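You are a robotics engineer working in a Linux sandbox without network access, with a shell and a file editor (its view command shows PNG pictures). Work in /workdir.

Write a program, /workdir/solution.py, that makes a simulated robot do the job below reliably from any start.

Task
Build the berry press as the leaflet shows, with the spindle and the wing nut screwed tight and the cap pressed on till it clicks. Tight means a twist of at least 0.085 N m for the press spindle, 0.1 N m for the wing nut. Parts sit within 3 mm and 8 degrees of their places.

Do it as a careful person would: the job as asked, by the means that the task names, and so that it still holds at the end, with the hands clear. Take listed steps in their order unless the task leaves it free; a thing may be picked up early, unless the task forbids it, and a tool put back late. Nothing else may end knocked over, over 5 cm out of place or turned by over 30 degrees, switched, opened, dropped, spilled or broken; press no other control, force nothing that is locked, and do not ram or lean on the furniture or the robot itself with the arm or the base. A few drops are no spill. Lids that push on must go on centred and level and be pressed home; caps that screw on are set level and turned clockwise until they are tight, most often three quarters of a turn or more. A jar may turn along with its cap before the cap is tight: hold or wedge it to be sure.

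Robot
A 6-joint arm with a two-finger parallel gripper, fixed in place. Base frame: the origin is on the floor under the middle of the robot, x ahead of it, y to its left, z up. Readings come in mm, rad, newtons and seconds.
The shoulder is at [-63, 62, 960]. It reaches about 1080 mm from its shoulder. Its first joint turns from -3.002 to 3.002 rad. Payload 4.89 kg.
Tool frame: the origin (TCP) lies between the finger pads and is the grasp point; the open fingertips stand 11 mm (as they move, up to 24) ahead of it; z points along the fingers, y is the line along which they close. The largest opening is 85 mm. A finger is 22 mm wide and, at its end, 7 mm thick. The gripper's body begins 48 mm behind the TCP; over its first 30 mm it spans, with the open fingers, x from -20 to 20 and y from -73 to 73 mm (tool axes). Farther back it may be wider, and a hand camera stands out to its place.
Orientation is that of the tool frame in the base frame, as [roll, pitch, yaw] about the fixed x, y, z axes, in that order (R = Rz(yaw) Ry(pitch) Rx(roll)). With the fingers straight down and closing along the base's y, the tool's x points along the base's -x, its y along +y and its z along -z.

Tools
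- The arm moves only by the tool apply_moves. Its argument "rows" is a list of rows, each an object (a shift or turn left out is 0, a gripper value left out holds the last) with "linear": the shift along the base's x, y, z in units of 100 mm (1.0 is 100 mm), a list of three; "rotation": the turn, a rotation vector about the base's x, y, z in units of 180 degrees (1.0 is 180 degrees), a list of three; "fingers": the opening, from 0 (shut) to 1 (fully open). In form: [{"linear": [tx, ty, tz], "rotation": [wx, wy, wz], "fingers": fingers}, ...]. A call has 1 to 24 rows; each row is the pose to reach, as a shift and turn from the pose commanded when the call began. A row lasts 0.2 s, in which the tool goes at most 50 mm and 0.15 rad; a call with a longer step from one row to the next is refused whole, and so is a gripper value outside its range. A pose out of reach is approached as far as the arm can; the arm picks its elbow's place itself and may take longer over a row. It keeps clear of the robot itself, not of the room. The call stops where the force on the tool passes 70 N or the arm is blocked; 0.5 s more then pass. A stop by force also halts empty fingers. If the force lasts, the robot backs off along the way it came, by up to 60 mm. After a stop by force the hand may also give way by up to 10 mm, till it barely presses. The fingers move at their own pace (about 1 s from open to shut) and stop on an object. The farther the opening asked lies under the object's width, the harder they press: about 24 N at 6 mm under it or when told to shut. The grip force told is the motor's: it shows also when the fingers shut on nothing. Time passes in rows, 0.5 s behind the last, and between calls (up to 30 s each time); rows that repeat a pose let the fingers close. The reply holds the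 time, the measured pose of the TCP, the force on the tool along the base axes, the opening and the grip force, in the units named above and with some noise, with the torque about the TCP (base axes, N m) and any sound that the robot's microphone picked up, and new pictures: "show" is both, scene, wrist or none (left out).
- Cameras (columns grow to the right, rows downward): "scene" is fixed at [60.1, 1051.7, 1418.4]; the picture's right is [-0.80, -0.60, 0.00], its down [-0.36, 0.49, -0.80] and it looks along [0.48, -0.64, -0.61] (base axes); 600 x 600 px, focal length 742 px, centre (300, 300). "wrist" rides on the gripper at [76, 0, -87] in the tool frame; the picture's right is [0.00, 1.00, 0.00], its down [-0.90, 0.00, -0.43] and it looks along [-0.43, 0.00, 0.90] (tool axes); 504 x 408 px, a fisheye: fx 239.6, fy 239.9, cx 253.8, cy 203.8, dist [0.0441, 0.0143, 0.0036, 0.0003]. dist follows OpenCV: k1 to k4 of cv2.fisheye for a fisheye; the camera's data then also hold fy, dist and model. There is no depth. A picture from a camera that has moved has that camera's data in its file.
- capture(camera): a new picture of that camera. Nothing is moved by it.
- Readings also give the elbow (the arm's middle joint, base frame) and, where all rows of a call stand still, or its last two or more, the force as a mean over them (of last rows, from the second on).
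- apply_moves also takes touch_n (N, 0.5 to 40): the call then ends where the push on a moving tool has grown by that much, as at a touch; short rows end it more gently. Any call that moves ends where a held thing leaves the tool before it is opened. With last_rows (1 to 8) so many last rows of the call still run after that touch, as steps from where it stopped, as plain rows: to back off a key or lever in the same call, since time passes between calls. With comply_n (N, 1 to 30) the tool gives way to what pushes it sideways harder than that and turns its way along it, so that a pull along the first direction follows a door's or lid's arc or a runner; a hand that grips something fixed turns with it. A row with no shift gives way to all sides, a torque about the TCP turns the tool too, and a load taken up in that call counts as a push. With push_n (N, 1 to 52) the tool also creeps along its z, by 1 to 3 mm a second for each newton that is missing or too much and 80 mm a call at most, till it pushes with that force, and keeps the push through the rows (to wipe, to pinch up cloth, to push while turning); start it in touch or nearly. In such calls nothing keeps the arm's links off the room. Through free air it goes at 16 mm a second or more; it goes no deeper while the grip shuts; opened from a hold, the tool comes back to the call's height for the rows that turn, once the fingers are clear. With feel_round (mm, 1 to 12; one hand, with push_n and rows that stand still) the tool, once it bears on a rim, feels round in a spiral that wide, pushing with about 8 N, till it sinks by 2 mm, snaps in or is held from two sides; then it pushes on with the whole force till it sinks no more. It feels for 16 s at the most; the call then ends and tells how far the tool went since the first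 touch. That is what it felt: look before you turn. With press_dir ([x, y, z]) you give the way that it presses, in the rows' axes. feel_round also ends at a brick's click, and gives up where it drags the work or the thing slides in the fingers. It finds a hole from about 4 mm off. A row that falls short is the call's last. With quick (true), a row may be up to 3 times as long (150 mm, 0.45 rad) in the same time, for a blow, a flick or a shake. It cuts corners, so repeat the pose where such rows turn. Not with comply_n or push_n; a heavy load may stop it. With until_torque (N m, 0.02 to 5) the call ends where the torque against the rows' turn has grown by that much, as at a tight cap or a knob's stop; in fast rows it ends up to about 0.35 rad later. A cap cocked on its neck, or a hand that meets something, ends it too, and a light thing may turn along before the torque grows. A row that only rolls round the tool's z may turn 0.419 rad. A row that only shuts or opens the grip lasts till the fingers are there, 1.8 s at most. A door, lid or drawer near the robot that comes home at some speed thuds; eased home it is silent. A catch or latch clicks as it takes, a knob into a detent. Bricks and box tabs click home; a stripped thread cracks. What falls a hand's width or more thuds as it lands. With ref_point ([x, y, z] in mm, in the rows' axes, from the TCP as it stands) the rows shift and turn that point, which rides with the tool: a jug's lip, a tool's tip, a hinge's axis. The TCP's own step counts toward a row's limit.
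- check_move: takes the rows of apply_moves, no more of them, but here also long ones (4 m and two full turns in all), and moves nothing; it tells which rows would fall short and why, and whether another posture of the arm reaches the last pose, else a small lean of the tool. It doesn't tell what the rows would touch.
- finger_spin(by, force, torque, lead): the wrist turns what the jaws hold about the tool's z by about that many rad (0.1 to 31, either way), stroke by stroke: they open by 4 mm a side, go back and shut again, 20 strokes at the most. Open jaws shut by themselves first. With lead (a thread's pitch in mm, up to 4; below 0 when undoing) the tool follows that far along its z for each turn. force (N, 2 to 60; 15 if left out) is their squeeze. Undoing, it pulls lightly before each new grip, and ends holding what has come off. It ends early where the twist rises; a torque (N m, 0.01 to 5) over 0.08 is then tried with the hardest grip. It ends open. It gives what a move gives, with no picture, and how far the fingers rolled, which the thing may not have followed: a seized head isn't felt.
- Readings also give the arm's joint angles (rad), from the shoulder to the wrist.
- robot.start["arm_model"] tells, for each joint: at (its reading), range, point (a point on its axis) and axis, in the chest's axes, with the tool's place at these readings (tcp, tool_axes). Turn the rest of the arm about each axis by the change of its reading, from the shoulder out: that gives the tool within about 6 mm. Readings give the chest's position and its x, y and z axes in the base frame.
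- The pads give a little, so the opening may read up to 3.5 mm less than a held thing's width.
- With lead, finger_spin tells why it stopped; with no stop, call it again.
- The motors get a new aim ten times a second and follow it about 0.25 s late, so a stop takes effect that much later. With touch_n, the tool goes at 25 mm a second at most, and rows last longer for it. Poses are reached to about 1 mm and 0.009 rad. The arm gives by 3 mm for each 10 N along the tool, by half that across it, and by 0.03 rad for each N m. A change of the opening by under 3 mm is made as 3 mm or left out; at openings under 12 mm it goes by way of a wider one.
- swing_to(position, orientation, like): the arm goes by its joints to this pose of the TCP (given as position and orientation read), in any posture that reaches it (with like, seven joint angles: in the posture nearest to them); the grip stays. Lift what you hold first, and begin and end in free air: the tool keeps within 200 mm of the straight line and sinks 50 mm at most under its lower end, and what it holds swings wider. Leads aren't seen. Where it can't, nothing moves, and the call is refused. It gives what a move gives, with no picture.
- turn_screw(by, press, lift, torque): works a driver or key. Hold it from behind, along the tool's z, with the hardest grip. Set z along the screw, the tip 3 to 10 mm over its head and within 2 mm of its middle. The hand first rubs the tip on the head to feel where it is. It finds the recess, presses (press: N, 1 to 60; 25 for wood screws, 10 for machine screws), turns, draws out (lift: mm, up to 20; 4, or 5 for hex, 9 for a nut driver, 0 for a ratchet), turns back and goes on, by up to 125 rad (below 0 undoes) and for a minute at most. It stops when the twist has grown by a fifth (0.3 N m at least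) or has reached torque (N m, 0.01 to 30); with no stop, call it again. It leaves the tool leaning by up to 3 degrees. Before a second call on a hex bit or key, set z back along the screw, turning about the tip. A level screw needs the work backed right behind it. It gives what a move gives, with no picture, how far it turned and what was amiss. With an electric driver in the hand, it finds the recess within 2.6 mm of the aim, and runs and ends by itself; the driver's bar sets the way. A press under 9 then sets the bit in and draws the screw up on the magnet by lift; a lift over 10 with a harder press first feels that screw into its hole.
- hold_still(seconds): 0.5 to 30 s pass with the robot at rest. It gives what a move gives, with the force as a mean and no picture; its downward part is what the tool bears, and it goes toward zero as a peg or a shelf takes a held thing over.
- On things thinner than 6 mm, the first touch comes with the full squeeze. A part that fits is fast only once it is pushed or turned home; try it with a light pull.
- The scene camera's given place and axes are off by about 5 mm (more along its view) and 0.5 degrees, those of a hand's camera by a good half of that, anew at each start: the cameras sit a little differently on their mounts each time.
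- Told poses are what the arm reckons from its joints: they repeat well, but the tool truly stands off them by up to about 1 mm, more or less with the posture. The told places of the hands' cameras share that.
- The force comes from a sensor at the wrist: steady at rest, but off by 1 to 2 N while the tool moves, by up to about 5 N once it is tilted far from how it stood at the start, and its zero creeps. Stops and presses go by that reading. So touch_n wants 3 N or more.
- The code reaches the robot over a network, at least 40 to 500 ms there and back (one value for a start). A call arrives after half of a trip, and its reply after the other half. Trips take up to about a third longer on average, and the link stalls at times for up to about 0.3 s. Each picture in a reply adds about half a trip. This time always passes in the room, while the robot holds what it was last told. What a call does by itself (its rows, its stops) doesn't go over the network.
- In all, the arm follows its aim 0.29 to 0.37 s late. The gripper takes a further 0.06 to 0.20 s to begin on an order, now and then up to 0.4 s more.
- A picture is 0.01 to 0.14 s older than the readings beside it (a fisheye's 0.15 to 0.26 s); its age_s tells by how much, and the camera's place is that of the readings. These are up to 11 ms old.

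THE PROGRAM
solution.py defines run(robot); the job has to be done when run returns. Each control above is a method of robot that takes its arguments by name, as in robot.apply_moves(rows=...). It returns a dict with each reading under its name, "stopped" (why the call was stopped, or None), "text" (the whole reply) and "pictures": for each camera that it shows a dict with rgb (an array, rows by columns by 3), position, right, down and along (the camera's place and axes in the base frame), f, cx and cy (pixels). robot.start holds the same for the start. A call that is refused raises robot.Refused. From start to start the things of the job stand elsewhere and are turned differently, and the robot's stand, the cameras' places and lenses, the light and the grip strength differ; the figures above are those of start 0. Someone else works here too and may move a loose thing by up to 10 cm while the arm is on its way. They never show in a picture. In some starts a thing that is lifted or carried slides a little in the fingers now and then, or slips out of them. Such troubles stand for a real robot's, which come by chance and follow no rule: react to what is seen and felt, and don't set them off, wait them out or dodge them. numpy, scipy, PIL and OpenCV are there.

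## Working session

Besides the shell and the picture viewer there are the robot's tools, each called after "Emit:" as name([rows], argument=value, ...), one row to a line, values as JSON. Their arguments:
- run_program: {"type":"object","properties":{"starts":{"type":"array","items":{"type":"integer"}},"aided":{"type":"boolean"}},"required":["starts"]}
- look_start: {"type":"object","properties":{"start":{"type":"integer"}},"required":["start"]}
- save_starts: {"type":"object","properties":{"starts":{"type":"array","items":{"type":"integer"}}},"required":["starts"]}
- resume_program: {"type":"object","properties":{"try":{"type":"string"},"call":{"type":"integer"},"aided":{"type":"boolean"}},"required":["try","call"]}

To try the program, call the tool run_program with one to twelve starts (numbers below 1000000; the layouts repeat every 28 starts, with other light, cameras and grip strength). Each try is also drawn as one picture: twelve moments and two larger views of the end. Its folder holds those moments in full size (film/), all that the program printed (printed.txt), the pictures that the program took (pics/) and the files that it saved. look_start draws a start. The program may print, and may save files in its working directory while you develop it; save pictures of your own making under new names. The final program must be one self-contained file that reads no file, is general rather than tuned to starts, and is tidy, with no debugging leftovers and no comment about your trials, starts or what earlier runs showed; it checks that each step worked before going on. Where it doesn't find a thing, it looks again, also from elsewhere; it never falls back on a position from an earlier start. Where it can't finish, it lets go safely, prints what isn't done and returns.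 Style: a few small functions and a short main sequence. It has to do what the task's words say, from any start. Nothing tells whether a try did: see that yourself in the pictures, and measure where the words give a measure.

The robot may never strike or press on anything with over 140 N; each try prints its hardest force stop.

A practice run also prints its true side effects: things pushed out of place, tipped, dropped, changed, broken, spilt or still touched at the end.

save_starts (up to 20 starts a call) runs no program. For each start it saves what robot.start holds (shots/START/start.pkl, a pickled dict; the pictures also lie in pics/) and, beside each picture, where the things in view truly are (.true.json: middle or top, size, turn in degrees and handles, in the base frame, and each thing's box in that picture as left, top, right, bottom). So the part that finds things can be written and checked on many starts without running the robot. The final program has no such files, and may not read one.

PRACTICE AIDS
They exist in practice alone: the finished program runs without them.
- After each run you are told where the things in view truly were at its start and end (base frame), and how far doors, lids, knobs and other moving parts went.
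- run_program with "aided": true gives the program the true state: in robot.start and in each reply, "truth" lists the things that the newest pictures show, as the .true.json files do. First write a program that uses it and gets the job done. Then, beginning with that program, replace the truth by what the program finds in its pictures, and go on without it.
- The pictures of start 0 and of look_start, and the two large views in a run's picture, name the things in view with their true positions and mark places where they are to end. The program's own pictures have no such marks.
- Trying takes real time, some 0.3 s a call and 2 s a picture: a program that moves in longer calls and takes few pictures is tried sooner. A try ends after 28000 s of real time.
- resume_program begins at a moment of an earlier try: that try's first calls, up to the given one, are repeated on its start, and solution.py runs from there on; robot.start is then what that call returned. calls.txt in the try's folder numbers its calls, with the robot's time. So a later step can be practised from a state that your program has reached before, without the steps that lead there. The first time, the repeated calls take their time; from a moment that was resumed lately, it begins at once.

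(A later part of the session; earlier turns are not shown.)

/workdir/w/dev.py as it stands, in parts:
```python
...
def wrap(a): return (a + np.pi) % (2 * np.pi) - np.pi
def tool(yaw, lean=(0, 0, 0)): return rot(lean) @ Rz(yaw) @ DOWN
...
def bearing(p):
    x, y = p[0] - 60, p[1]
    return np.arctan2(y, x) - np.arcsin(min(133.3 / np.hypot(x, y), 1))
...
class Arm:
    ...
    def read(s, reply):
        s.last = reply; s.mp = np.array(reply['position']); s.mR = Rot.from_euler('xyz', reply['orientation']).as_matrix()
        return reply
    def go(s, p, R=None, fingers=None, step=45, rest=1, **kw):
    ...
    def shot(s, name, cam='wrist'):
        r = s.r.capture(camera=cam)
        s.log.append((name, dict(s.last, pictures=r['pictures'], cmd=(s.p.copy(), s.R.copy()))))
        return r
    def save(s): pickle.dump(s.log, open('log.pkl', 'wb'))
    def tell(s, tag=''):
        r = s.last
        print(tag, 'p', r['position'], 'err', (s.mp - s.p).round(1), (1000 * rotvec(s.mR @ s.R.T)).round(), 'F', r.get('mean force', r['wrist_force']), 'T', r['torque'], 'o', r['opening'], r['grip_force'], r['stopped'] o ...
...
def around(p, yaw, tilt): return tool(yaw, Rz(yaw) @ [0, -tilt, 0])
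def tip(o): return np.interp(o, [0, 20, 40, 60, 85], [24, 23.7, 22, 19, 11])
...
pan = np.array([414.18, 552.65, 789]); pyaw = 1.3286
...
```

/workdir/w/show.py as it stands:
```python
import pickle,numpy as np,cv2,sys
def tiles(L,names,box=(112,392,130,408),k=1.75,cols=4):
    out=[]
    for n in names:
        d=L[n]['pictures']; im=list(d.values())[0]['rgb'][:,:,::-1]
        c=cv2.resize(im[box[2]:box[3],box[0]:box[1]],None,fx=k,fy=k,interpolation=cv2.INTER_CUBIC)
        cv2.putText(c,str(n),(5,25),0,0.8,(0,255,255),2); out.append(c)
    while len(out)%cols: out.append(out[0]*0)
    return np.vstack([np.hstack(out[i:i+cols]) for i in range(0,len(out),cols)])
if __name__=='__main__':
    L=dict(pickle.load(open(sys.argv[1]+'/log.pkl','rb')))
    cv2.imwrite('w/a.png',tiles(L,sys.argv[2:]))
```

```bash
cd /workdir; cut -c1-200 runs/011_start18/printed.txt | sed 's/err \[0. 0. 0.\] \[0. 0. 0.\]//' | head -70; python3 w/show.py runs/011_start18 re0 re1 re2 re4 nutturned after
```

```text
regrip p [414.0, 552.8, 918.7]  F [-0.99, -0.44, 0.29] T [0.06, -0.13, 0.03] o 26.0 32.2  
585.8 -0.304
turn p [413.9, 553.0, 918.0]  F [-0.2, 2.6, 2.0] T [0.09, -0.11, 0.04] o 26.0 32.3  
   bottom 892.725 588.4 2.841
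regrip p [414.1, 553.0, 917.3]  F [-0.88, -0.16, -0.32] T [0.0, -0.14, 0.01] o 26.0 32.3  
593.3 -0.302
turn p [414.0, 553.3, 916.5]  F [-0.9, 0.3, 2.3] T [0.03, -0.06, 0.03] o 26.0 32.4  
   bottom 891.225 595.9 2.843
regrip p [414.0, 553.1, 916.4]  F [-0.46, -0.49, 0.27] T [0.09, -0.02, 0.02] o 26.0 31.9  
600.7 -0.307
turn p [414.0, 553.0, 915.5]  F [-0.4, 2.0, 4.1] T [0.09, -0.06, 0.03] o 26.0 32.0  
   bottom 890.225 603.4 2.843
regrip p [414.1, 552.9, 915.1]  F [-0.74, -0.14, -0.1] T [0.04, -0.08, 0.02] o 26.0 31.9  
608.6 -0.304
turn p [413.9, 553.0, 914.2]  F [-1.7, 0.1, 4.4] T [0.03, -0.07, 0.03] o 26.0 32.1  
   bottom 888.9250000000001 611.2 2.841
regrip p [413.6, 552.2, 913.5]  F [-0.39, -0.28, -0.31] T [0.05, -0.07, 0.03] o 26.0 31.8  
616.5 -0.304
turn p [414.4, 553.7, 912.7]  F [-0.1, 1.8, 3.7] T [0.06, -0.03, 0.04] o 26.0 32.2  
   bottom 887.4250000000001 619.1 2.838
regrip p [414.1, 552.6, 911.1]  F [-0.38, -0.65, -0.09] T [0.06, -0.14, 0.04] o 26.0 32.1  
624.5 -0.302
turn p [414.1, 552.6, 910.9]  F [-1.2, -1.2, 6.3] T [-0.01, -0.05, 0.03] o 26.0 31.4  
   bottom 885.625 626.0 -0.105
turn p [414.0, 552.7, 910.9]  F [-1.0, -1.4, 4.2] T [0.09, -0.07, 0.03] o 26.0 31.9  
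   bottom 885.625 627.1 0.086
turn p [413.9, 552.7, 910.8]  F [-1.0, -1.1, 4.3] T [0.09, -0.11, 0.04] o 26.0 31.4  
   bottom 885.525 628.3 0.283
turn p [413.9, 552.7, 910.8]  F [-0.8, -1.1, 4.3] T [0.1, -0.07, 0.05] o 26.0 31.8  
   bottom 885.525 629.5 0.482
turn p [413.8, 552.7, 910.7]  F [-0.1, 2.2, 4.4] T [0.07, -0.11, 0.05] o 26.0 32.1  
   bottom 885.4250000000001 630.7 0.681
turn p [413.8, 552.8, 910.6]  F [-0.1, 0.3, 2.5] T [0.04, -0.02, 0.04] o 26.0 31.9  
   bottom 885.325 631.8 0.88
turn p [413.7, 553.0, 910.3]  F [0.3, 2.1, 2.4] T [0.07, -0.1, 0.03] o 26.0 32.2  
   bottom 885.025 633.0 1.07
turn p [413.7, 553.0, 910.3]  F [0.8, 2.9, 4.4] T [0.07, -0.01, 0.04] o 26.0 31.1  
   bottom 885.025 634.2 1.267
turn p [413.7, 553.1, 910.2]  F [0.2, 2.7, 4.0] T [0.09, -0.05, 0.04] o 26.0 31.6  
   bottom 884.9250000000001 635.4 1.463
turn p [413.8, 553.1, 910.1]  F [0.9, 3.1, 4.2] T [0.03, 0.01, 0.04] o 26.0 31.4  
   bottom 884.825 636.6 1.66
turn p [413.8, 553.1, 910.0]  F [0.4, 2.5, 4.2] T [0.09, -0.02, 0.02] o 26.0 31.4  
   bottom 884.725 637.8 1.861
turn p [413.9, 553.1, 910.0]  F [0.7, 3.3, 2.0] T [0.04, -0.03, 0.03] o 26.0 31.9  
   bottom 884.725 638.9 2.053
turn p [414.0, 553.1, 909.9]  F [0.2, 2.3, 3.5] T [0.08, -0.17, 0.03] o 26.0 31.1  
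   bottom 884.625 640.1 2.246
turn p [414.1, 553.1, 909.8]  F [0.6, 2.2, 3.8] T [0.08, -0.01, 0.03] o 26.0 31.7  
   bottom 884.525 641.3 2.445
turn p [414.2, 553.0, 910.0]  F [0.7, 2.2, 3.4] T [0.07, -0.03, 0.04] o 26.0 31.4  
   bottom 884.725 642.5 2.642
turn p [414.2, 553.0, 910.0]  F [0.3, 2.4, 4.2] T [0.06, -0.1, 0.04] o 26.0 31.5  
   bottom 884.725 643.6 2.84
regrip p [414.0, 552.8, 930.1]  F [-5.7, -5.54, 42.39] T [-0.35, 0.16, -0.03] o 14.0 12.0  
649.0 -0.309
turn p [414.1, 552.4, 930.1]  F [-1.2, 0.6, 10.4] T [0.03, -0.01, 0.06] o 8.1 31.8  
   bottom 904.825 651.0 -0.119
turn p [413.9, 552.4, 930.1]  F [-0.9, -0.8, 4.1] T [0.07, -0.06, 0.09] o 8.1 31.9  
   bottom 904.825 652.2 0.079
turn p [414.0, 552.5, 930.1]  F [-0.4, -0.8, 3.7] T [0.09, -0.15, 0.06] o 8.1 32.1  
   bottom 904.825 653.4 0.278
turn p [413.7, 552.3, 930.1]  F [-0.9, -0.1, 4.8] T [0.0, -0.13, 0.11] o 8.1 31.8  
   bottom 904.825 654.5 0.471
turn p [413.8, 552.4, 930.0]  F [0.3, 0.5, 4.2] T [0.12, -0.07, 0.08] o 8.1 31.7  
   bottom 904.725 655.7 0.67
turn p [413.8, 552.3, 930.0]  F [-0.4, 1.3, 3.8] T [0.13, -0.08, 0.12] o 8.1 31.9  
   bottom 904.725 656.9 0.862
turn p [413.7, 552.5, 930.0]  F [0.0, 1.8, 4.0] T [0.12, -0.08, 0.06] o 8.1 31.6  
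   bottom 904.725 658.1 1.063
```

View /workdir/w/a.png

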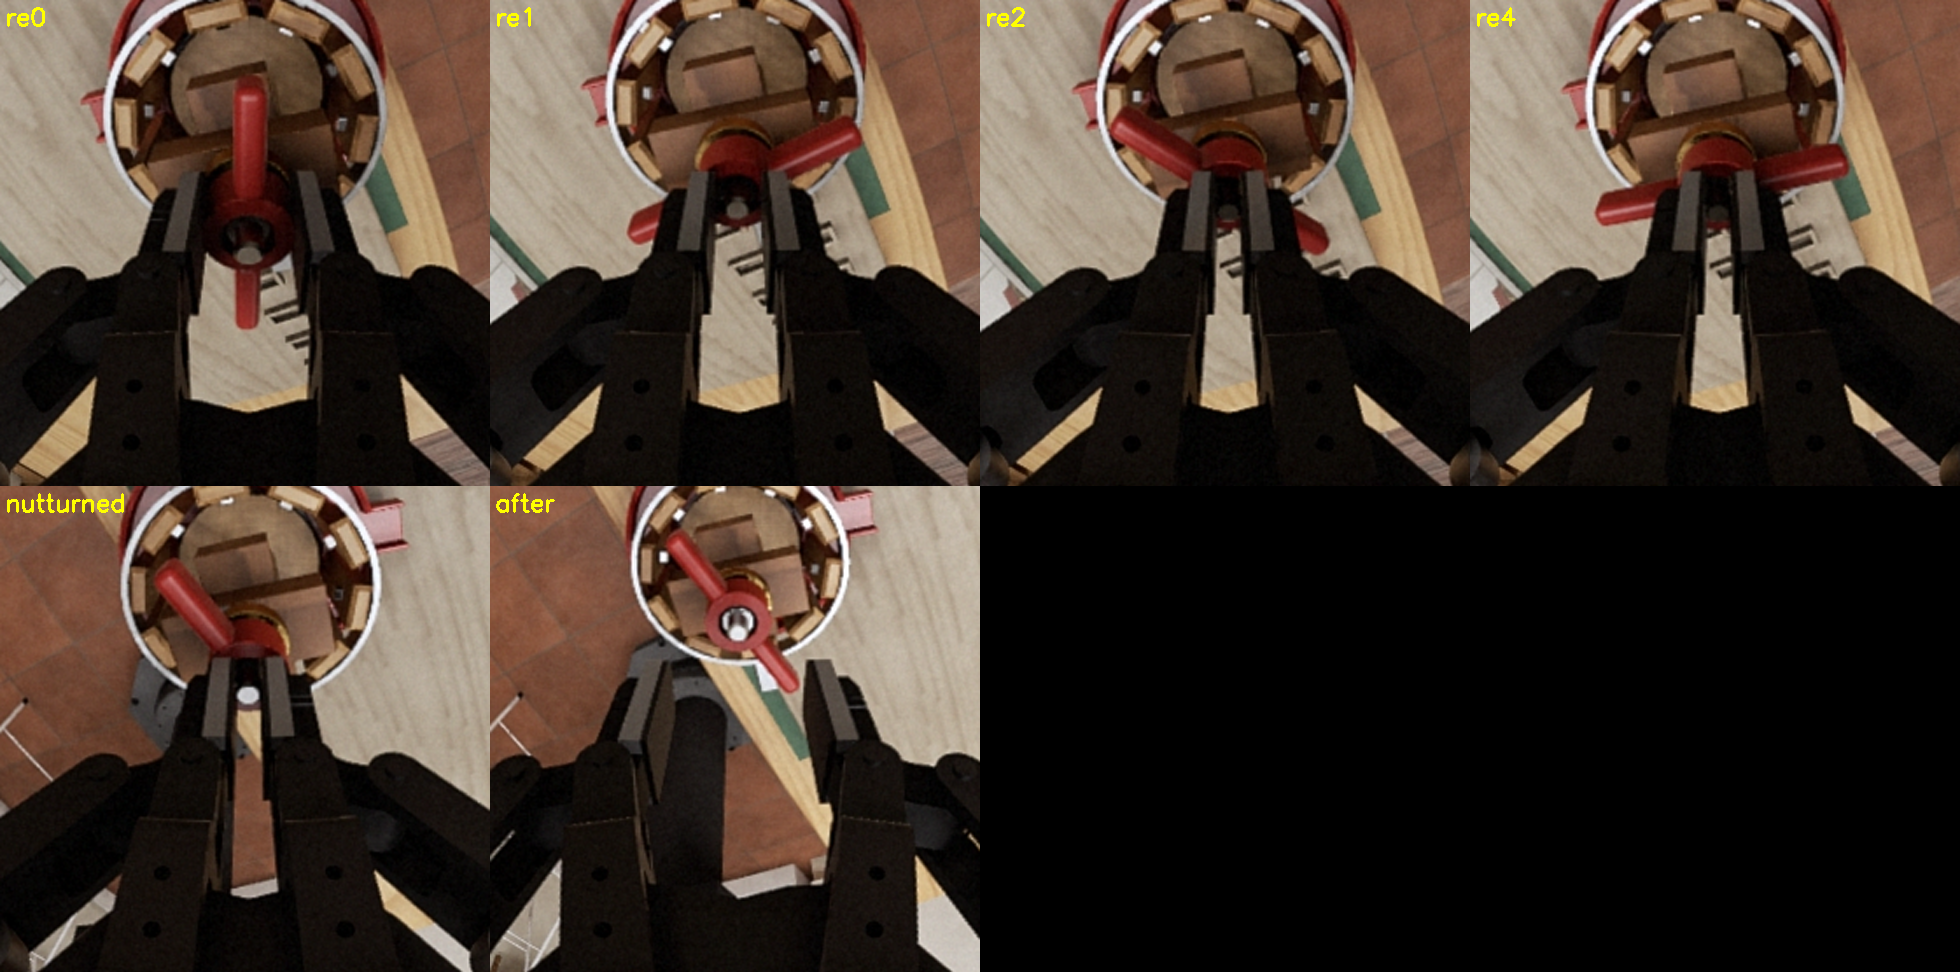

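```bash
cd /workdir
cat w/dev.py > solution.py; cat >> solution.py <<'E'
def row(dz=0, roll=0, f=None):
    r = dict(linear=[0, 0, dz / 100], rotation=[0, 0, -wrap(roll) / np.pi])
    if f is not None: r['fingers'] = f / 85
    return r
def run(robot):
    a = Arm(robot); up = 2 + tip(25)
    def rows(rs, **kw):
        a.read(robot.apply_moves(rows=rs, **kw)); a.p, a.R = a.mp, a.mR
    def regrip(z):
        rows([row(0, 0, 38), row(30, 0), row(30, 0)] + [row(30, -np.pi * k / 8) for k in range(1, 9)] + [row(30, -np.pi)])
        dz = z + up - a.mp[2]
        rows([row(dz), row(dz), row(dz, 0, 0)]); a.tell('regrip'); print(a.last['time'], a.last['joint angles'][-1])
    z = 894
    while z > 887.3:
        regrip(z); z -= 0.75
        rows([row(-0.75 * k / 8, np.pi * k / 8) for k in range(1, 9)], until_torque=0.12); a.tell('turn'); print('   bottom', a.mp[2] - up, a.last['time'], a.last['joint angles'][-1])
        if a.last['stopped']: break
    done = False
    for s in range(5):
        regrip(z); a.shot('re%d' % s); z -= 0.75
        for k in range(1, 17):
            rows([row(0, np.pi / 32), row(0, np.pi / 16)]); a.tell('turn'); print('   bottom', a.mp[2] - up, a.last['time'], a.last['joint angles'][-1])
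            if abs(a.last['torque'][2] - 0.03) > 0.13: done = True; break
        if done: break
    print(a.last['text'])
    a.shot('nutturned'); rows([row(0, 0, 40), row(40, 0)]); a.shot('after'); a.shot('s', 'scene')
    c = np.array([424.3, 170.7, 750]); up = 6 + tip(21); p = c + [0, 0, up]
    a.go([a.p[0], a.p[1], 970]); a.go([p[0], p[1], 900], tool(0.353), fingers=38); a.go(p + [0, 0, 30]); a.shot('cappre'); a.go(p); a.go(a.p, fingers=0); a.tell('grip'); a.shot('capgrip')
    a.go(p + [0, 0, 15], step=8, rest=0); a.go([p[0], p[1], 930 + up]); a.tell('held'); a.shot('capheld')
    a.go([pan[0], pan[1], 930 + up], tool(bearing(pan))); a.go([pan[0], pan[1], 918 + up]); a.shot('capover')
    a.save()
E
```

```text
(no output)
```

Emit:
resume_program(try="010_start18", call=293)

```text
start 18: the program ran to its end; ended at 714 s after 72 calls; force stops 0; side effects: bp knob is still touched; picture: runs/012_start18/film.png
truly, at the start (base frame, mm): iron press pan middle [424.0, 551.0, 769.0], turned 76.0 degrees; oak stave middle [425.0, 850.0, 785.0], turned 0.0 degrees; oak stave middle [425.0, 805.0, 785.0], turned 0.0 degrees; oak stave middle [425.0, 760.0, 785.0], turned 0.0 degrees; oak stave middle [425.0, 715.0, 785.0], turned 0.0 degrees; oak stave middle [425.0, 670.0, 785.0], turned 0.0 degrees; oak stave middle [485.0, 850.0, 785.0], turned 0.0 degrees; oak stave middle [485.0, 805.0, 785.0], turned 0.0 degrees; oak stave middle [485.0, 760.0, 785.0], turned 0.0 degrees; oak stave middle [485.0, 715.0, 785.0], turned 0.0 degrees; oak stave middle [485.0, 670.0, 785.0], turned 0.0 degrees; steel hoop middle [595.0, 760.0, 757.0], turned -90.0 degrees; pressing plate middle [605.0, 260.0, 783.0], turned -90.0 degrees; pressing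 block middle [500.0, 355.0, 757.0], turned -90.0 degrees; pressing block middle [395.0, 367.0, 757.0], turned 152.0 degrees; thrust washer middle [500.0, 265.0, 754.0], turned -90.0 degrees
truly, at the end (base frame, mm): iron press pan middle [424.0, 551.0, 769.0], turned 76.0 degrees; oak stave middle [373.0, 578.0, 809.0], turned -122.0 degrees; oak stave middle [433.0, 508.0, 809.0], turned 22.0 degrees; oak stave middle [396.0, 597.0, 809.0], turned 22.0 degrees; oak stave middle [403.0, 506.0, 809.0], turned -14.0 degrees; oak stave middle [452.0, 584.0, 809.0], turned 130.0 degrees; oak stave middle [426.0, 600.0, 809.0], turned -14.0 degrees; oak stave middle [377.0, 522.0, 809.0], turned -50.0 degrees; oak stave middle [463.0, 556.0, 809.0], turned 94.0 degrees; oak stave middle [366.0, 549.0, 809.0], turned 94.0 degrees; oak stave middle [456.0, 527.0, 809.0], turned 58.0 degrees; steel hoop middle [415.0, 552.0, 835.0], turned -104.0 degrees; pressing plate middle [414.0, 553.0, 817.0], turned -60.0 degrees; pressing block middle [414.0, 553.0, 857.0], turned -104.0 degrees; pressing block middle [415.0, 553.0, 871.0], turned 166.0 degrees; thrust washer middle [415.0, 553.0, 882.0], turned -31.0 degrees
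1.658
turn p [413.8, 552.9, 911.6] err [0. 0. 0.] [0. 0. 0.] F [-0.8, -0.8, -0.7] T [0.06, -0.12, 0.0] o 26.0 31.9  
   bottom 886.325 675.1 1.859
turn p [413.9, 553.1, 911.5] err [0. 0. 0.] [0. 0. 0.] F [-1.4, -1.1, -3.4] T [0.11, -0.19, 0.02] o 26.0 31.9  
   bottom 886.225 676.3 2.054
turn p [414.0, 553.1, 911.5] err [0. 0. 0.] [0. 0. 0.] F [-1.0, -1.0, -3.8] T [0.08, -0.12, 0.03] o 26.0 32.5  
   bottom 886.225 677.5 2.248
turn p [414.0, 552.9, 911.5] err [0. 0. 0.] [0. 0. 0.] F [-0.1, 1.7, -4.0] T [0.11, -0.13, 0.03] o 26.0 32.0  
   bottom 886.225 678.6 2.445
turn p [414.1, 553.1, 911.4] err [0. 0. 0.] [0. 0. 0.] F [-1.0, -1.1, -3.2] T [0.12, -0.13, 0.01] o 26.0 31.4  
   bottom 886.125 679.8 2.642
turn p [414.1, 552.9, 911.4] err [0. 0. 0.] [0. 0. 0.] F [-0.1, 1.6, -4.0] T [0.17, -0.12, 0.01] o 26.0 31.7  
   bottom 886.125 681.0 2.838
regrip p [413.8, 552.7, 911.6] err [0. 0. 0.] [0. 0. 0.] F [-0.99, -0.32, -0.4] T [0.09, -0.1, 0.02] o 26.0 31.9  
687.9 -0.302
turn p [413.7, 552.7, 911.5] err [0. 0. 0.] [0. 0. 0.] F [-0.8, -0.5, -0.6] T [0.07, -0.11, 0.05] o 26.0 31.8  
   bottom 886.225 689.4 -0.108
turn p [413.7, 552.7, 911.5] err [0. 0. 0.] [0. 0. 0.] F [-0.7, -0.6, -0.5] T [0.09, -0.08, 0.02] o 26.0 32.0  
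   bottom 886.225 690.6 0.089
turn p [413.6, 552.8, 911.4] err [0. 0. 0.] [0. 0. 0.] F [-0.9, -0.8, -0.6] T [0.12, -0.13, 0.06] o 26.0 31.9  
   bottom 886.125 691.8 0.288
turn p [413.6, 552.9, 911.4] err [0. 0. 0.] [0. 0. 0.] F [-0.4, -0.8, -0.3] T [0.11, -0.07, 0.06] o 26.0 31.8  
   bottom 886.125 692.9 0.482
turn p [413.6, 552.9, 911.4] err [0. 0. 0.] [0. 0. 0.] F [-0.5, -0.8, -0.8] T [0.13, -0.08, 0.15] o 26.0 31.3  
   bottom 886.125 694.1 0.674
turn p [413.6, 553.0, 911.4] err [0. 0. 0.] [0. 0. 0.] F [-0.6, -0.7, -0.3] T [0.09, -0.11, 0.19] o 26.0 31.5  
   bottom 886.125 695.3 0.871
time: 695.3
position: [413.6, 553.0, 911.4]
orientation: [-3.141, 0.004, 3.068]
wrist_force: [-0.6, -0.7, -0.3]
torque: [0.09, -0.11, 0.19]
opening: 26.0
grip_force: 31.5
joint angles: [0.798, 0.48, 0.0, 1.58, 2.061, 1.573, 0.871]
elbow: [191.8, 145.1, 1337.1]
joints allow a turn about the tool's z of: [2.094, -3.84]
chest position: [-0.0, -0.1, 960.1]
chest axes: [[1.0, 0.0, 0.0], [0.0, 1.0, 0.0], [0.0, 0.0, 1.0]]
grip p [424.2, 171.1, 780.0] err [-0.1  0.4  0.4] [-2.  4.  5.] F [-0.78, -0.43, -0.16] T [0.06, -0.14, 0.03] o 21.6 32.0  
held p [423.8, 171.1, 960.2] err [-0.5  0.4  0.6] [-2.  4.  5.] F [-0.8, -0.4, -1.1] T [0.05, -0.14, 0.01] o 21.6 31.7
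```

```bash
cd /workdir; cut -c1-200 runs/012_start18/printed.txt | sed 's/err \[0. 0. 0.\] \[0. 0. 0.\]//' | paste - - | cut -c1-170; python3 w/show.py runs/012_start18 re0 nutturned after cappre capgrip capheld capover
```

```text
regrip p [413.9, 552.8, 919.7]  F [-0.65, -0.28, -0.01] T [0.05, -0.11, 0.02] o 26.0 31.9  	586.8 -0.304
turn p [413.9, 553.3, 918.9]  F [-0.4, 0.1, 0.2] T [0.0, -0.08, 0.05] o 26.0 32.3  	   bottom 893.625 589.2 2.841
regrip p [413.9, 552.9, 918.5]  F [-0.94, -0.08, -0.19] T [0.06, -0.07, 0.03] o 26.0 31.9  	594.8 -0.302
turn p [414.0, 553.1, 917.6]  F [-0.5, -0.6, -0.1] T [0.06, -0.12, 0.04] o 26.0 31.9  	   bottom 892.325 597.2 2.836
regrip p [413.9, 552.8, 917.8]  F [-0.43, -0.33, -0.18] T [0.04, -0.08, 0.01] o 26.0 32.0  	602.9 -0.3
turn p [414.0, 553.1, 917.0]  F [-1.0, -0.5, -0.4] T [0.06, -0.2, 0.04] o 26.0 31.4  	   bottom 891.725 605.2 2.84
regrip p [414.2, 552.7, 916.8]  F [-0.41, -0.08, -0.41] T [0.03, -0.05, 0.01] o 26.0 31.5  	611.1 -0.307
turn p [414.0, 553.0, 916.0]  F [-0.5, -0.4, 0.1] T [0.06, -0.05, 0.03] o 26.0 31.7  	   bottom 890.725 613.5 2.841
regrip p [414.0, 553.0, 916.6]  F [-0.33, -0.57, -0.22] T [0.06, -0.09, 0.01] o 26.0 31.7  	619.2 -0.3
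turn p [414.0, 553.2, 915.8]  F [-0.5, -0.1, 2.9] T [0.07, -0.05, 0.05] o 26.0 32.0  	   bottom 890.525 621.5 2.843
regrip p [414.1, 552.7, 915.1]  F [-0.38, -0.18, -0.23] T [0.07, -0.06, 0.02] o 26.0 32.0  	627.1 -0.302
turn p [414.2, 553.2, 914.4]  F [-0.5, -0.6, -0.3] T [0.09, -0.11, 0.05] o 26.0 31.4  	   bottom 889.125 629.5 2.843
regrip p [413.6, 552.1, 914.8]  F [-0.35, -0.3, -0.44] T [0.07, -0.04, 0.01] o 26.0 31.7  	635.4 -0.302
turn p [414.3, 553.5, 914.2]  F [0.6, 3.0, -0.4] T [0.05, -0.03, 0.02] o 26.0 32.1  	   bottom 888.9250000000001 637.9 2.841
regrip p [414.1, 552.8, 913.9]  F [-0.78, -0.57, -0.24] T [0.14, -0.12, 0.02] o 26.0 31.5  	643.7 -0.302
turn p [414.0, 553.2, 913.0]  F [-0.6, -0.7, -0.1] T [0.11, -0.07, 0.06] o 26.0 31.9  	   bottom 887.725 646.0 2.841
regrip p [413.9, 552.5, 913.7]  F [-1.04, -0.39, -0.36] T [0.06, -0.12, 0.02] o 26.0 31.8  	651.7 -0.307
turn p [414.1, 553.5, 912.9]  F [0.0, 3.4, -0.3] T [0.07, -0.09, 0.04] o 26.0 32.0  	   bottom 887.625 654.2 2.845
regrip p [413.9, 552.6, 912.1]  F [-0.13, -0.58, -0.15] T [0.07, -0.1, 0.01] o 26.0 32.2  	660.1 -0.304
turn p [413.9, 552.6, 912.1]  F [-0.7, -0.5, -0.5] T [0.04, -0.11, 0.06] o 26.0 31.8  	   bottom 886.825 661.5 -0.108
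turn p [413.8, 552.6, 912.0]  F [-0.7, -0.5, -0.4] T [0.07, -0.11, 0.04] o 26.0 31.8  	   bottom 886.725 662.7 0.086
turn p [413.8, 552.6, 912.0]  F [-0.6, -1.1, -0.2] T [0.14, -0.08, 0.01] o 26.0 31.5  	   bottom 886.725 663.9 0.283
turn p [413.8, 552.6, 911.9]  F [-0.5, -0.5, -0.3] T [0.06, -0.09, 0.03] o 26.0 31.6  	   bottom 886.625 665.1 0.48
turn p [413.8, 552.7, 911.9]  F [-0.9, -0.6, 0.0] T [0.08, -0.14, 0.03] o 26.0 31.7  	   bottom 886.625 666.3 0.677
turn p [413.7, 552.7, 911.8]  F [-0.9, -0.6, -0.1] T [0.1, -0.16, 0.03] o 26.0 31.8  	   bottom 886.525 667.4 0.873
turn p [413.7, 552.7, 911.8]  F [-0.4, -0.7, -0.4] T [0.11, -0.06, 0.01] o 26.0 31.5  	   bottom 886.525 668.6 1.07
turn p [413.7, 552.8, 911.7]  F [-0.8, -0.4, -0.1] T [0.07, -0.11, 0.03] o 26.0 31.7  	   bottom 886.4250000000001 669.8 1.265
turn p [413.7, 552.8, 911.7]  F [-0.8, -0.5, -0.4] T [0.07, -0.1, 0.03] o 26.0 31.6  	   bottom 886.4250000000001 671.0 1.461
turn p [413.8, 552.9, 911.6]  F [-0.4, -0.9, -0.3] T [0.11, -0.06, 0.01] o 26.0 31.9  	   bottom 886.325 673.0 1.658
turn p [413.8, 552.9, 911.6]  F [-0.8, -0.8, -0.7] T [0.06, -0.12, 0.0] o 26.0 31.9  	   bottom 886.325 675.1 1.859
turn p [413.9, 553.1, 911.5]  F [-1.4, -1.1, -3.4] T [0.11, -0.19, 0.02] o 26.0 31.9  	   bottom 886.225 676.3 2.054
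turn p [414.0, 553.1, 911.5]  F [-1.0, -1.0, -3.8] T [0.08, -0.12, 0.03] o 26.0 32.5  	   bottom 886.225 677.5 2.248
turn p [414.0, 552.9, 911.5]  F [-0.1, 1.7, -4.0] T [0.11, -0.13, 0.03] o 26.0 32.0  	   bottom 886.225 678.6 2.445
turn p [414.1, 553.1, 911.4]  F [-1.0, -1.1, -3.2] T [0.12, -0.13, 0.01] o 26.0 31.4  	   bottom 886.125 679.8 2.642
turn p [414.1, 552.9, 911.4]  F [-0.1, 1.6, -4.0] T [0.17, -0.12, 0.01] o 26.0 31.7  	   bottom 886.125 681.0 2.838
regrip p [413.8, 552.7, 911.6]  F [-0.99, -0.32, -0.4] T [0.09, -0.1, 0.02] o 26.0 31.9  	687.9 -0.302
turn p [413.7, 552.7, 911.5]  F [-0.8, -0.5, -0.6] T [0.07, -0.11, 0.05] o 26.0 31.8  	   bottom 886.225 689.4 -0.108
turn p [413.7, 552.7, 911.5]  F [-0.7, -0.6, -0.5] T [0.09, -0.08, 0.02] o 26.0 32.0  	   bottom 886.225 690.6 0.089
turn p [413.6, 552.8, 911.4]  F [-0.9, -0.8, -0.6] T [0.12, -0.13, 0.06] o 26.0 31.9  	   bottom 886.125 691.8 0.288
turn p [413.6, 552.9, 911.4]  F [-0.4, -0.8, -0.3] T [0.11, -0.07, 0.06] o 26.0 31.8  	   bottom 886.125 692.9 0.482
turn p [413.6, 552.9, 911.4]  F [-0.5, -0.8, -0.8] T [0.13, -0.08, 0.15] o 26.0 31.3  	   bottom 886.125 694.1 0.674
turn p [413.6, 553.0, 911.4]  F [-0.6, -0.7, -0.3] T [0.09, -0.11, 0.19] o 26.0 31.5  	   bottom 886.125 695.3 0.871
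time: 695.3	position: [413.6, 553.0, 911.4]
orientation: [-3.141, 0.004, 3.068]	wrist_force: [-0.6, -0.7, -0.3]
torque: [0.09, -0.11, 0.19]	opening: 26.0
grip_force: 31.5	joint angles: [0.798, 0.48, 0.0, 1.58, 2.061, 1.573, 0.871]
elbow: [191.8, 145.1, 1337.1]	joints allow a turn about the tool's z of: [2.094, -3.84]
chest position: [-0.0, -0.1, 960.1]	chest axes: [[1.0, 0.0, 0.0], [0.0, 1.0, 0.0], [0.0, 0.0, 1.0]]
grip p [424.2, 171.1, 780.0] err [-0.1  0.4  0.4] [-2.  4.  5.] F [-0.78, -0.43, -0.16] T [0.06, -0.14, 0.03] o 21.6 32.0  	held p [423.8, 171.1, 960.2] err [-0.5  0.4  0
```

View /workdir/w/a.png

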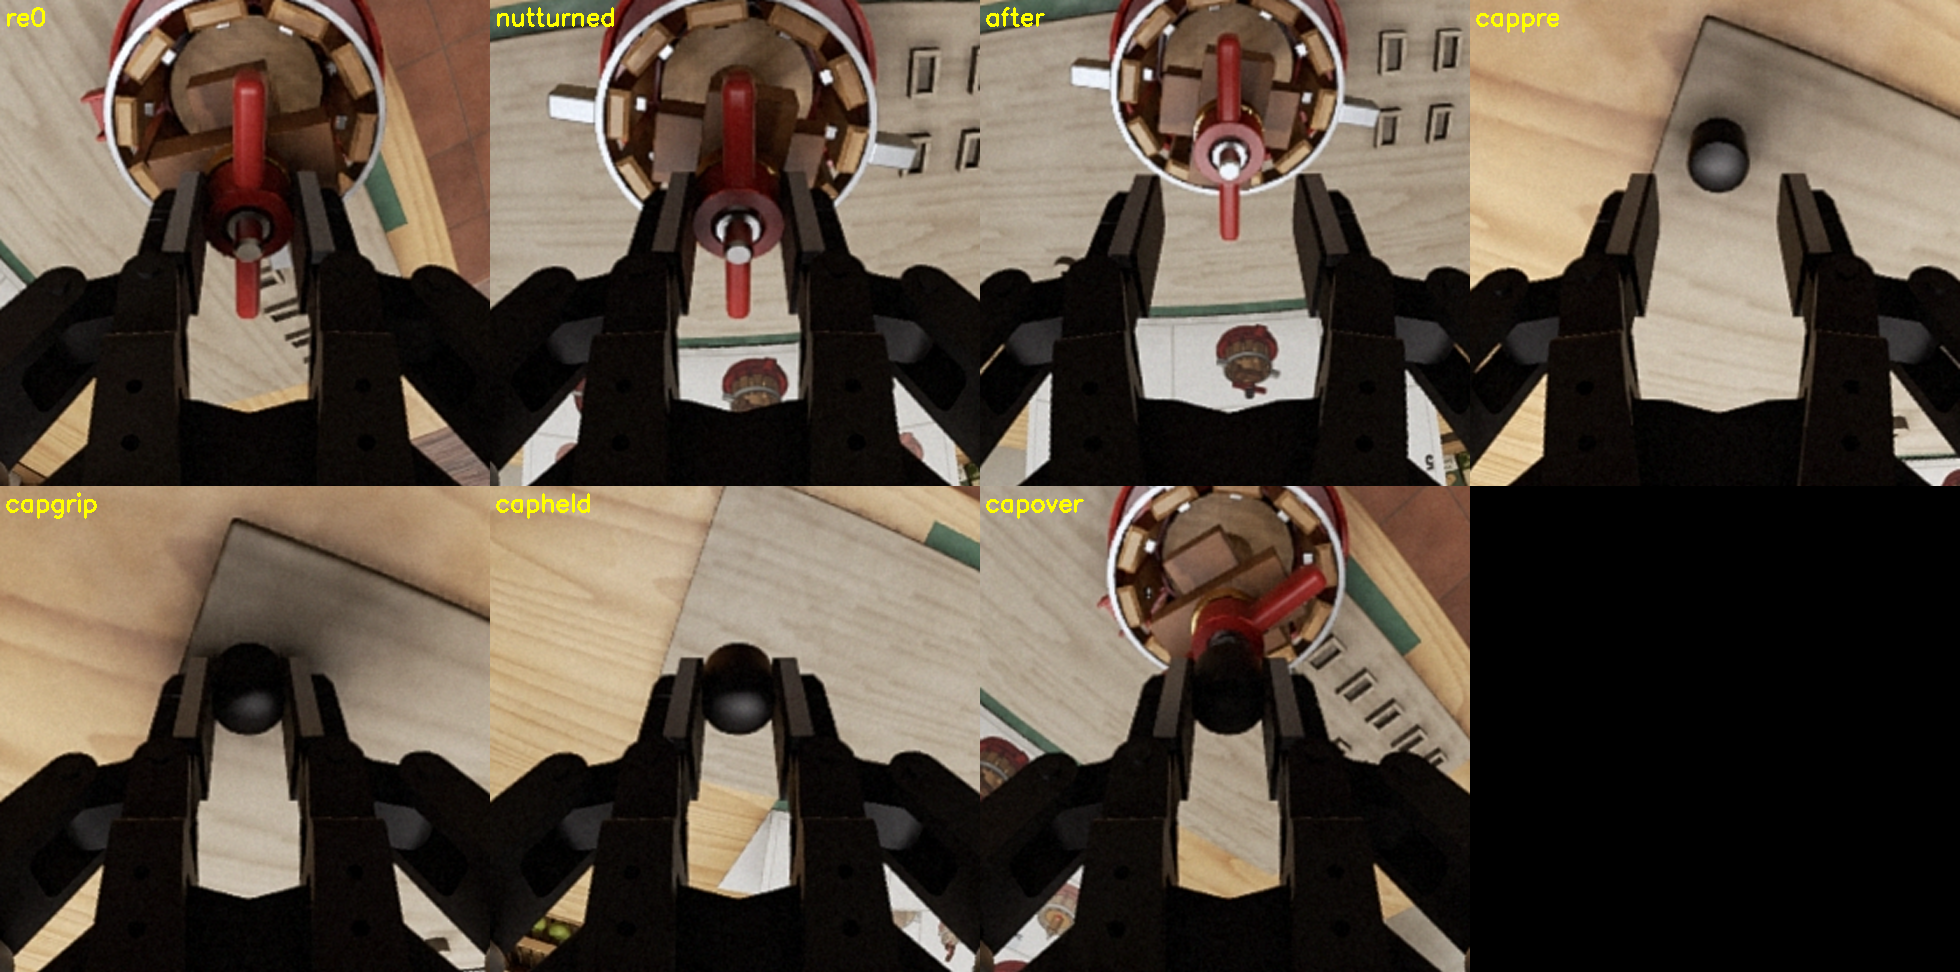

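```bash
cd /workdir; tail -22 runs/012_start18/calls.txt | tr '\n' ';'; cat w/dev.py > solution.py; cat >> solution.py <<'E'
def run(robot):
    a = Arm(robot); up = 6 + tip(21)
    a.go([pan[0], pan[1], 890 + up], step=3, touch_n=4); a.tell('down'); print('   bottom', a.mp[2] - up); a.shot('capon')
    for i in range(22):
        a.go(a.p - [0, 0, 1.2], rest=0); a.tell('push'); print('   bottom', a.mp[2] - up, [k for k in a.last if k not in ('time','position','orientation','wrist_force','torque','opening','grip_force','joint angles','elbow','chest position','chest axes','text','pictures','stopped')])
        if 'click' in a.last['text']: print(a.last['text'])
        if a.last['wrist_force'][2] > 48: break
    a.shot('pushed'); a.go(a.mp + [0, 0, 0.1]); a.go(a.p, fingers=40); a.go(a.p + [0, 0, 40]); a.shot('after'); a.shot('s', 'scene')
    for k in range(3):
        a.go([pan[0], pan[1], 985], around(pan, bearing(pan) + k - 1, -0.35)); a.shot('v%d' % k)
    a.save()
E
```

```text
344 690.6 s apply_moves;345 691.8 s apply_moves;346 692.9 s apply_moves;347 694.1 s apply_moves;348 695.3 s apply_moves;349 695.5 s capture;350 697.1 s apply_moves;351 697.3 s capture;352 697.6 s capture;353 698.9 s apply_moves;354 701.6 s apply_moves;355 703.2 s apply_moves;356 703.4 s capture;357 704.6 s apply_moves;358 706.4 s apply_moves;359 706.6 s capture;360 707.9 s apply_moves;361 709.7 s apply_moves;362 709.8 s capture;363 712.8 s apply_moves;364 714.0 s apply_moves;365 714.2 s capture;
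```

Emit:
resume_program(try="012_start18", call=365)

```text
start 18: the program ran to its end; ended at 752 s after 36 calls; force stops 0; side effects: none; picture: runs/013_start18/film.png
truly, at the start (base frame, mm): iron press pan middle [424.0, 551.0, 769.0], turned 76.0 degrees; oak stave middle [425.0, 850.0, 785.0], turned 0.0 degrees; oak stave middle [425.0, 805.0, 785.0], turned 0.0 degrees; oak stave middle [425.0, 760.0, 785.0], turned 0.0 degrees; oak stave middle [425.0, 715.0, 785.0], turned 0.0 degrees; oak stave middle [425.0, 670.0, 785.0], turned 0.0 degrees; oak stave middle [485.0, 850.0, 785.0], turned 0.0 degrees; oak stave middle [485.0, 805.0, 785.0], turned 0.0 degrees; oak stave middle [485.0, 760.0, 785.0], turned 0.0 degrees; oak stave middle [485.0, 715.0, 785.0], turned 0.0 degrees; oak stave middle [485.0, 670.0, 785.0], turned 0.0 degrees; steel hoop middle [595.0, 760.0, 757.0], turned -90.0 degrees; pressing plate middle [605.0, 260.0, 783.0], turned -90.0 degrees; pressing block middle [500.0, 355.0, 757.0], turned -90.0 degrees; pressing block middle [395.0, 367.0, 757.0], turned 152.0 degrees; thrust washer middle [500.0, 265.0, 754.0], turned -90.0 degrees
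truly, at the end (base frame, mm): iron press pan middle [424.0, 551.0, 769.0], turned 76.0 degrees; oak stave middle [373.0, 578.0, 809.0], turned -122.0 degrees; oak stave middle [433.0, 508.0, 809.0], turned 22.0 degrees; oak stave middle [396.0, 598.0, 809.0], turned 22.0 degrees; oak stave middle [403.0, 506.0, 809.0], turned -14.0 degrees; oak stave middle [452.0, 584.0, 809.0], turned 130.0 degrees; oak stave middle [426.0, 600.0, 809.0], turned -14.0 degrees; oak stave middle [377.0, 522.0, 809.0], turned -50.0 degrees; oak stave middle [463.0, 556.0, 809.0], turned 94.0 degrees; oak stave middle [366.0, 549.0, 809.0], turned 94.0 degrees; oak stave middle [456.0, 527.0, 809.0], turned 58.0 degrees; steel hoop middle [415.0, 552.0, 835.0], turned -104.0 degrees; pressing plate middle [414.0, 553.0, 817.0], turned -60.0 degrees; pressing block middle [414.0, 553.0, 857.0], turned -104.0 degrees; pressing block middle [415.0, 553.0, 871.0], turned 166.0 degrees; thrust washer middle [415.0, 553.0, 882.0], turned -31.0 degrees
ottom 903.785 ["joints allow a turn about the tool's z of"]
push p [414.2, 552.9, 933.3] err [ 0.5  0.  10.8] [ 4. -4. -2.] F [-3.7, -3.6, 23.4] T [0.0, -0.04, -0.01] o 21.6 31.9  
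   bottom 903.685 ["joints allow a turn about the tool's z of"]
push p [414.2, 553.1, 932.6] err [ 0.5  0.2 11.3] [ 4. -4. -2.] F [-3.7, -3.7, 24.3] T [0.0, -0.04, -0.01] o 21.6 31.5  
   bottom 902.985 ["joints allow a turn about the tool's z of"]
push p [414.2, 553.0, 932.2] err [ 0.5  0.1 12.1] [ 8. -5. -2.] F [-2.9, -1.3, 24.2] T [0.05, -0.06, -0.01] o 21.6 32.5  
   bottom 902.585 ["joints allow a turn about the tool's z of"]
push p [414.4, 553.2, 930.8] err [ 0.7  0.3 11.9] [ 8. -5. -2.] F [-2.9, -1.7, 24.3] T [0.1, -0.07, -0.01] o 21.6 32.0  
   bottom 901.185 ["joints allow a turn about the tool's z of"]
push p [414.3, 553.5, 929.5] err [ 0.6  0.6 11.8] [ 8. -5. -2.] F [-3.0, -1.3, 25.2] T [0.1, -0.08, -0.01] o 21.6 31.2  
   bottom 899.885 ["joints allow a turn about the tool's z of"]
push p [414.5, 553.5, 928.4] err [ 0.8  0.6 11.9] [ 8. -5. -2.] F [-2.9, -1.5, 25.6] T [0.13, -0.05, -0.01] o 21.6 31.7  
   bottom 898.785 ["joints allow a turn about the tool's z of"]
push p [414.5, 553.5, 927.8] err [ 0.8  0.6 12.5] [ 8. -5. -2.] F [-3.1, -1.7, 26.5] T [0.11, -0.05, -0.01] o 21.6 31.8  
   bottom 898.185 ["joints allow a turn about the tool's z of"]
push p [414.5, 553.5, 927.7] err [ 0.8  0.6 13.6] [ 8. -5.  0.] F [-3.3, -1.9, 27.8] T [0.11, -0.04, -0.01] o 21.6 32.0  
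   bottom 898.085 ["joints allow a turn about the tool's z of"]
push p [414.6, 553.7, 926.6] err [ 0.9  0.8 13.7] [ 9. -6.  0.] F [-3.2, -2.0, 30.0] T [0.09, 0.0, 0.0] o 21.6 31.9  
   bottom 896.985 ["joints allow a turn about the tool's z of"]
push p [414.7, 553.7, 926.2] err [ 1.   0.8 14.5] [ 9. -4. -1.] F [-3.2, -2.3, 31.1] T [0.1, 0.03, -0.02] o 21.6 31.2  
   bottom 896.585 ["joints allow a turn about the tool's z of"]
RESYNC None [ 1.   0.8 15.7]
push p [414.7, 553.7, 926.2] err [0. 0. 0.] [0. 0. 0.] F [-3.6, -2.5, 32.0] T [0.1, 0.0, -0.01] o 21.6 31.3  
   bottom 896.585 ["joints allow a turn about the tool's z of"]
push p [414.7, 553.7, 926.2] err [0.  0.  1.2] [1. 1. 0.] F [-4.1, -3.1, 36.0] T [0.07, 0.05, 0.01] o 21.6 32.0  
   bottom 896.585 ["joints allow a turn about the tool's z of"]
push p [414.7, 553.7, 926.1] err [0.  0.  2.3] [1. 1. 0.] F [-4.5, -3.5, 38.2] T [0.08, 0.03, 0.0] o 21.6 32.1  
   bottom 896.485 ["joints allow a turn about the tool's z of"]
RESYNC None [ -0.5  -1.6 -15.7]
```

```bash
cd /workdir; cut -c1-200 runs/013_start18/printed.txt | sed 's/err \[0. 0. 0.\] \[0. 0. 0.\]//' | cut -c1-190; python3 w/show.py runs/013_start18 capon pushed after v0 v1 v2 s
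```

```text
RESYNC stopped in row 7: the force on the tool changed by as much a [-0.5  0.2 14.9]
down p [413.7, 552.9, 934.5]  F [-0.9, -0.5, 0.0] T [0.07, -0.12, 0.03] o 21.6 32.2 stopped in row 7: the force on the tool changed by as much as was asked; the commanded pose
   bottom 904.885
push p [413.7, 552.9, 934.5] err [0.  0.  1.2] [ 1.  1. -0.] F [-1.0, -0.4, 2.2] T [0.04, -0.12, 0.02] o 21.6 31.9  
   bottom 904.885 ["joints allow a turn about the tool's z of"]
push p [413.8, 552.9, 934.4] err [0.1 0.  2.3] [ 1.  1. -0.] F [-1.3, -0.6, 4.4] T [0.05, -0.14, 0.01] o 21.6 31.7  
   bottom 904.785 ["joints allow a turn about the tool's z of"]
push p [413.9, 553.0, 934.4] err [0.2 0.1 3.5] [ 3.  0. -0.] F [-1.3, -0.8, 6.4] T [0.04, -0.12, 0.02] o 21.6 31.7  
   bottom 904.785 ["joints allow a turn about the tool's z of"]
push p [414.1, 553.2, 934.3] err [0.4 0.3 4.6] [ 3.  0. -0.] F [-1.5, -1.2, 10.5] T [0.04, -0.08, 0.02] o 21.6 32.3  
   bottom 904.685 ["joints allow a turn about the tool's z of"]
push p [414.2, 553.1, 934.3] err [0.5 0.2 5.8] [ 6. -3.  0.] F [-1.2, 0.1, 12.6] T [0.1, -0.11, 0.03] o 21.6 31.6  
   bottom 904.685 ["joints allow a turn about the tool's z of"]
push p [414.4, 553.2, 934.3] err [0.7 0.3 7. ] [ 4. -1.  0.] F [-2.1, -1.9, 14.7] T [0.06, -0.07, 0.02] o 21.6 31.7  
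   bottom 904.685 ["joints allow a turn about the tool's z of"]
push p [414.4, 553.0, 934.2] err [0.7 0.1 8.1] [ 6. -3.  0.] F [-1.7, -0.4, 16.7] T [0.09, -0.07, 0.03] o 21.6 31.8  
   bottom 904.585 ["joints allow a turn about the tool's z of"]
push p [414.2, 552.9, 933.4] err [0.5 0.  8.5] [ 4. -1. -2.] F [-3.6, -2.6, 17.6] T [0.0, -0.02, -0.01] o 21.6 32.1  
   bottom 903.785 ["joints allow a turn about the tool's z of", 'heard']
push p [414.2, 552.9, 933.4] err [0.5 0.  9.7] [ 4. -1. -2.] F [-3.1, -2.9, 19.3] T [0.02, -0.02, 0.01] o 21.6 31.9  
   bottom 903.785 ["joints allow a turn about the tool's z of"]
push p [414.2, 552.9, 933.3] err [ 0.5  0.  10.8] [ 4. -4. -2.] F [-3.7, -3.6, 23.4] T [0.0, -0.04, -0.01] o 21.6 31.9  
   bottom 903.685 ["joints allow a turn about the tool's z of"]
push p [414.2, 553.1, 932.6] err [ 0.5  0.2 11.3] [ 4. -4. -2.] F [-3.7, -3.7, 24.3] T [0.0, -0.04, -0.01] o 21.6 31.5  
   bottom 902.985 ["joints allow a turn about the tool's z of"]
push p [414.2, 553.0, 932.2] err [ 0.5  0.1 12.1] [ 8. -5. -2.] F [-2.9, -1.3, 24.2] T [0.05, -0.06, -0.01] o 21.6 32.5  
   bottom 902.585 ["joints allow a turn about the tool's z of"]
push p [414.4, 553.2, 930.8] err [ 0.7  0.3 11.9] [ 8. -5. -2.] F [-2.9, -1.7, 24.3] T [0.1, -0.07, -0.01] o 21.6 32.0  
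   bottom 901.185 ["joints allow a turn about the tool's z of"]
push p [414.3, 553.5, 929.5] err [ 0.6  0.6 11.8] [ 8. -5. -2.] F [-3.0, -1.3, 25.2] T [0.1, -0.08, -0.01] o 21.6 31.2  
   bottom 899.885 ["joints allow a turn about the tool's z of"]
push p [414.5, 553.5, 928.4] err [ 0.8  0.6 11.9] [ 8. -5. -2.] F [-2.9, -1.5, 25.6] T [0.13, -0.05, -0.01] o 21.6 31.7  
   bottom 898.785 ["joints allow a turn about the tool's z of"]
push p [414.5, 553.5, 927.8] err [ 0.8  0.6 12.5] [ 8. -5. -2.] F [-3.1, -1.7, 26.5] T [0.11, -0.05, -0.01] o 21.6 31.8  
   bottom 898.185 ["joints allow a turn about the tool's z of"]
push p [414.5, 553.5, 927.7] err [ 0.8  0.6 13.6] [ 8. -5.  0.] F [-3.3, -1.9, 27.8] T [0.11, -0.04, -0.01] o 21.6 32.0  
   bottom 898.085 ["joints allow a turn about the tool's z of"]
push p [414.6, 553.7, 926.6] err [ 0.9  0.8 13.7] [ 9. -6.  0.] F [-3.2, -2.0, 30.0] T [0.09, 0.0, 0.0] o 21.6 31.9  
   bottom 896.985 ["joints allow a turn about the tool's z of"]
push p [414.7, 553.7, 926.2] err [ 1.   0.8 14.5] [ 9. -4. -1.] F [-3.2, -2.3, 31.1] T [0.1, 0.03, -0.02] o 21.6 31.2  
   bottom 896.585 ["joints allow a turn about the tool's z of"]
RESYNC None [ 1.   0.8 15.7]
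push p [414.7, 553.7, 926.2]  F [-3.6, -2.5, 32.0] T [0.1, 0.0, -0.01] o 21.6 31.3  
   bottom 896.585 ["joints allow a turn about the tool's z of"]
push p [414.7, 553.7, 926.2] err [0.  0.  1.2] [1. 1. 0.] F [-4.1, -3.1, 36.0] T [0.07, 0.05, 0.01] o 21.6 32.0  
   bottom 896.585 ["joints allow a turn about the tool's z of"]
push p [414.7, 553.7, 926.1] err [0.  0.  2.3] [1. 1. 0.] F [-4.5, -3.5, 38.2] T [0.08, 0.03, 0.0] o 21.6 32.1  
   bottom 896.485 ["joints allow a turn about the tool's z of"]
RESYNC None [ -0.5  -1.6 -15.7]
```

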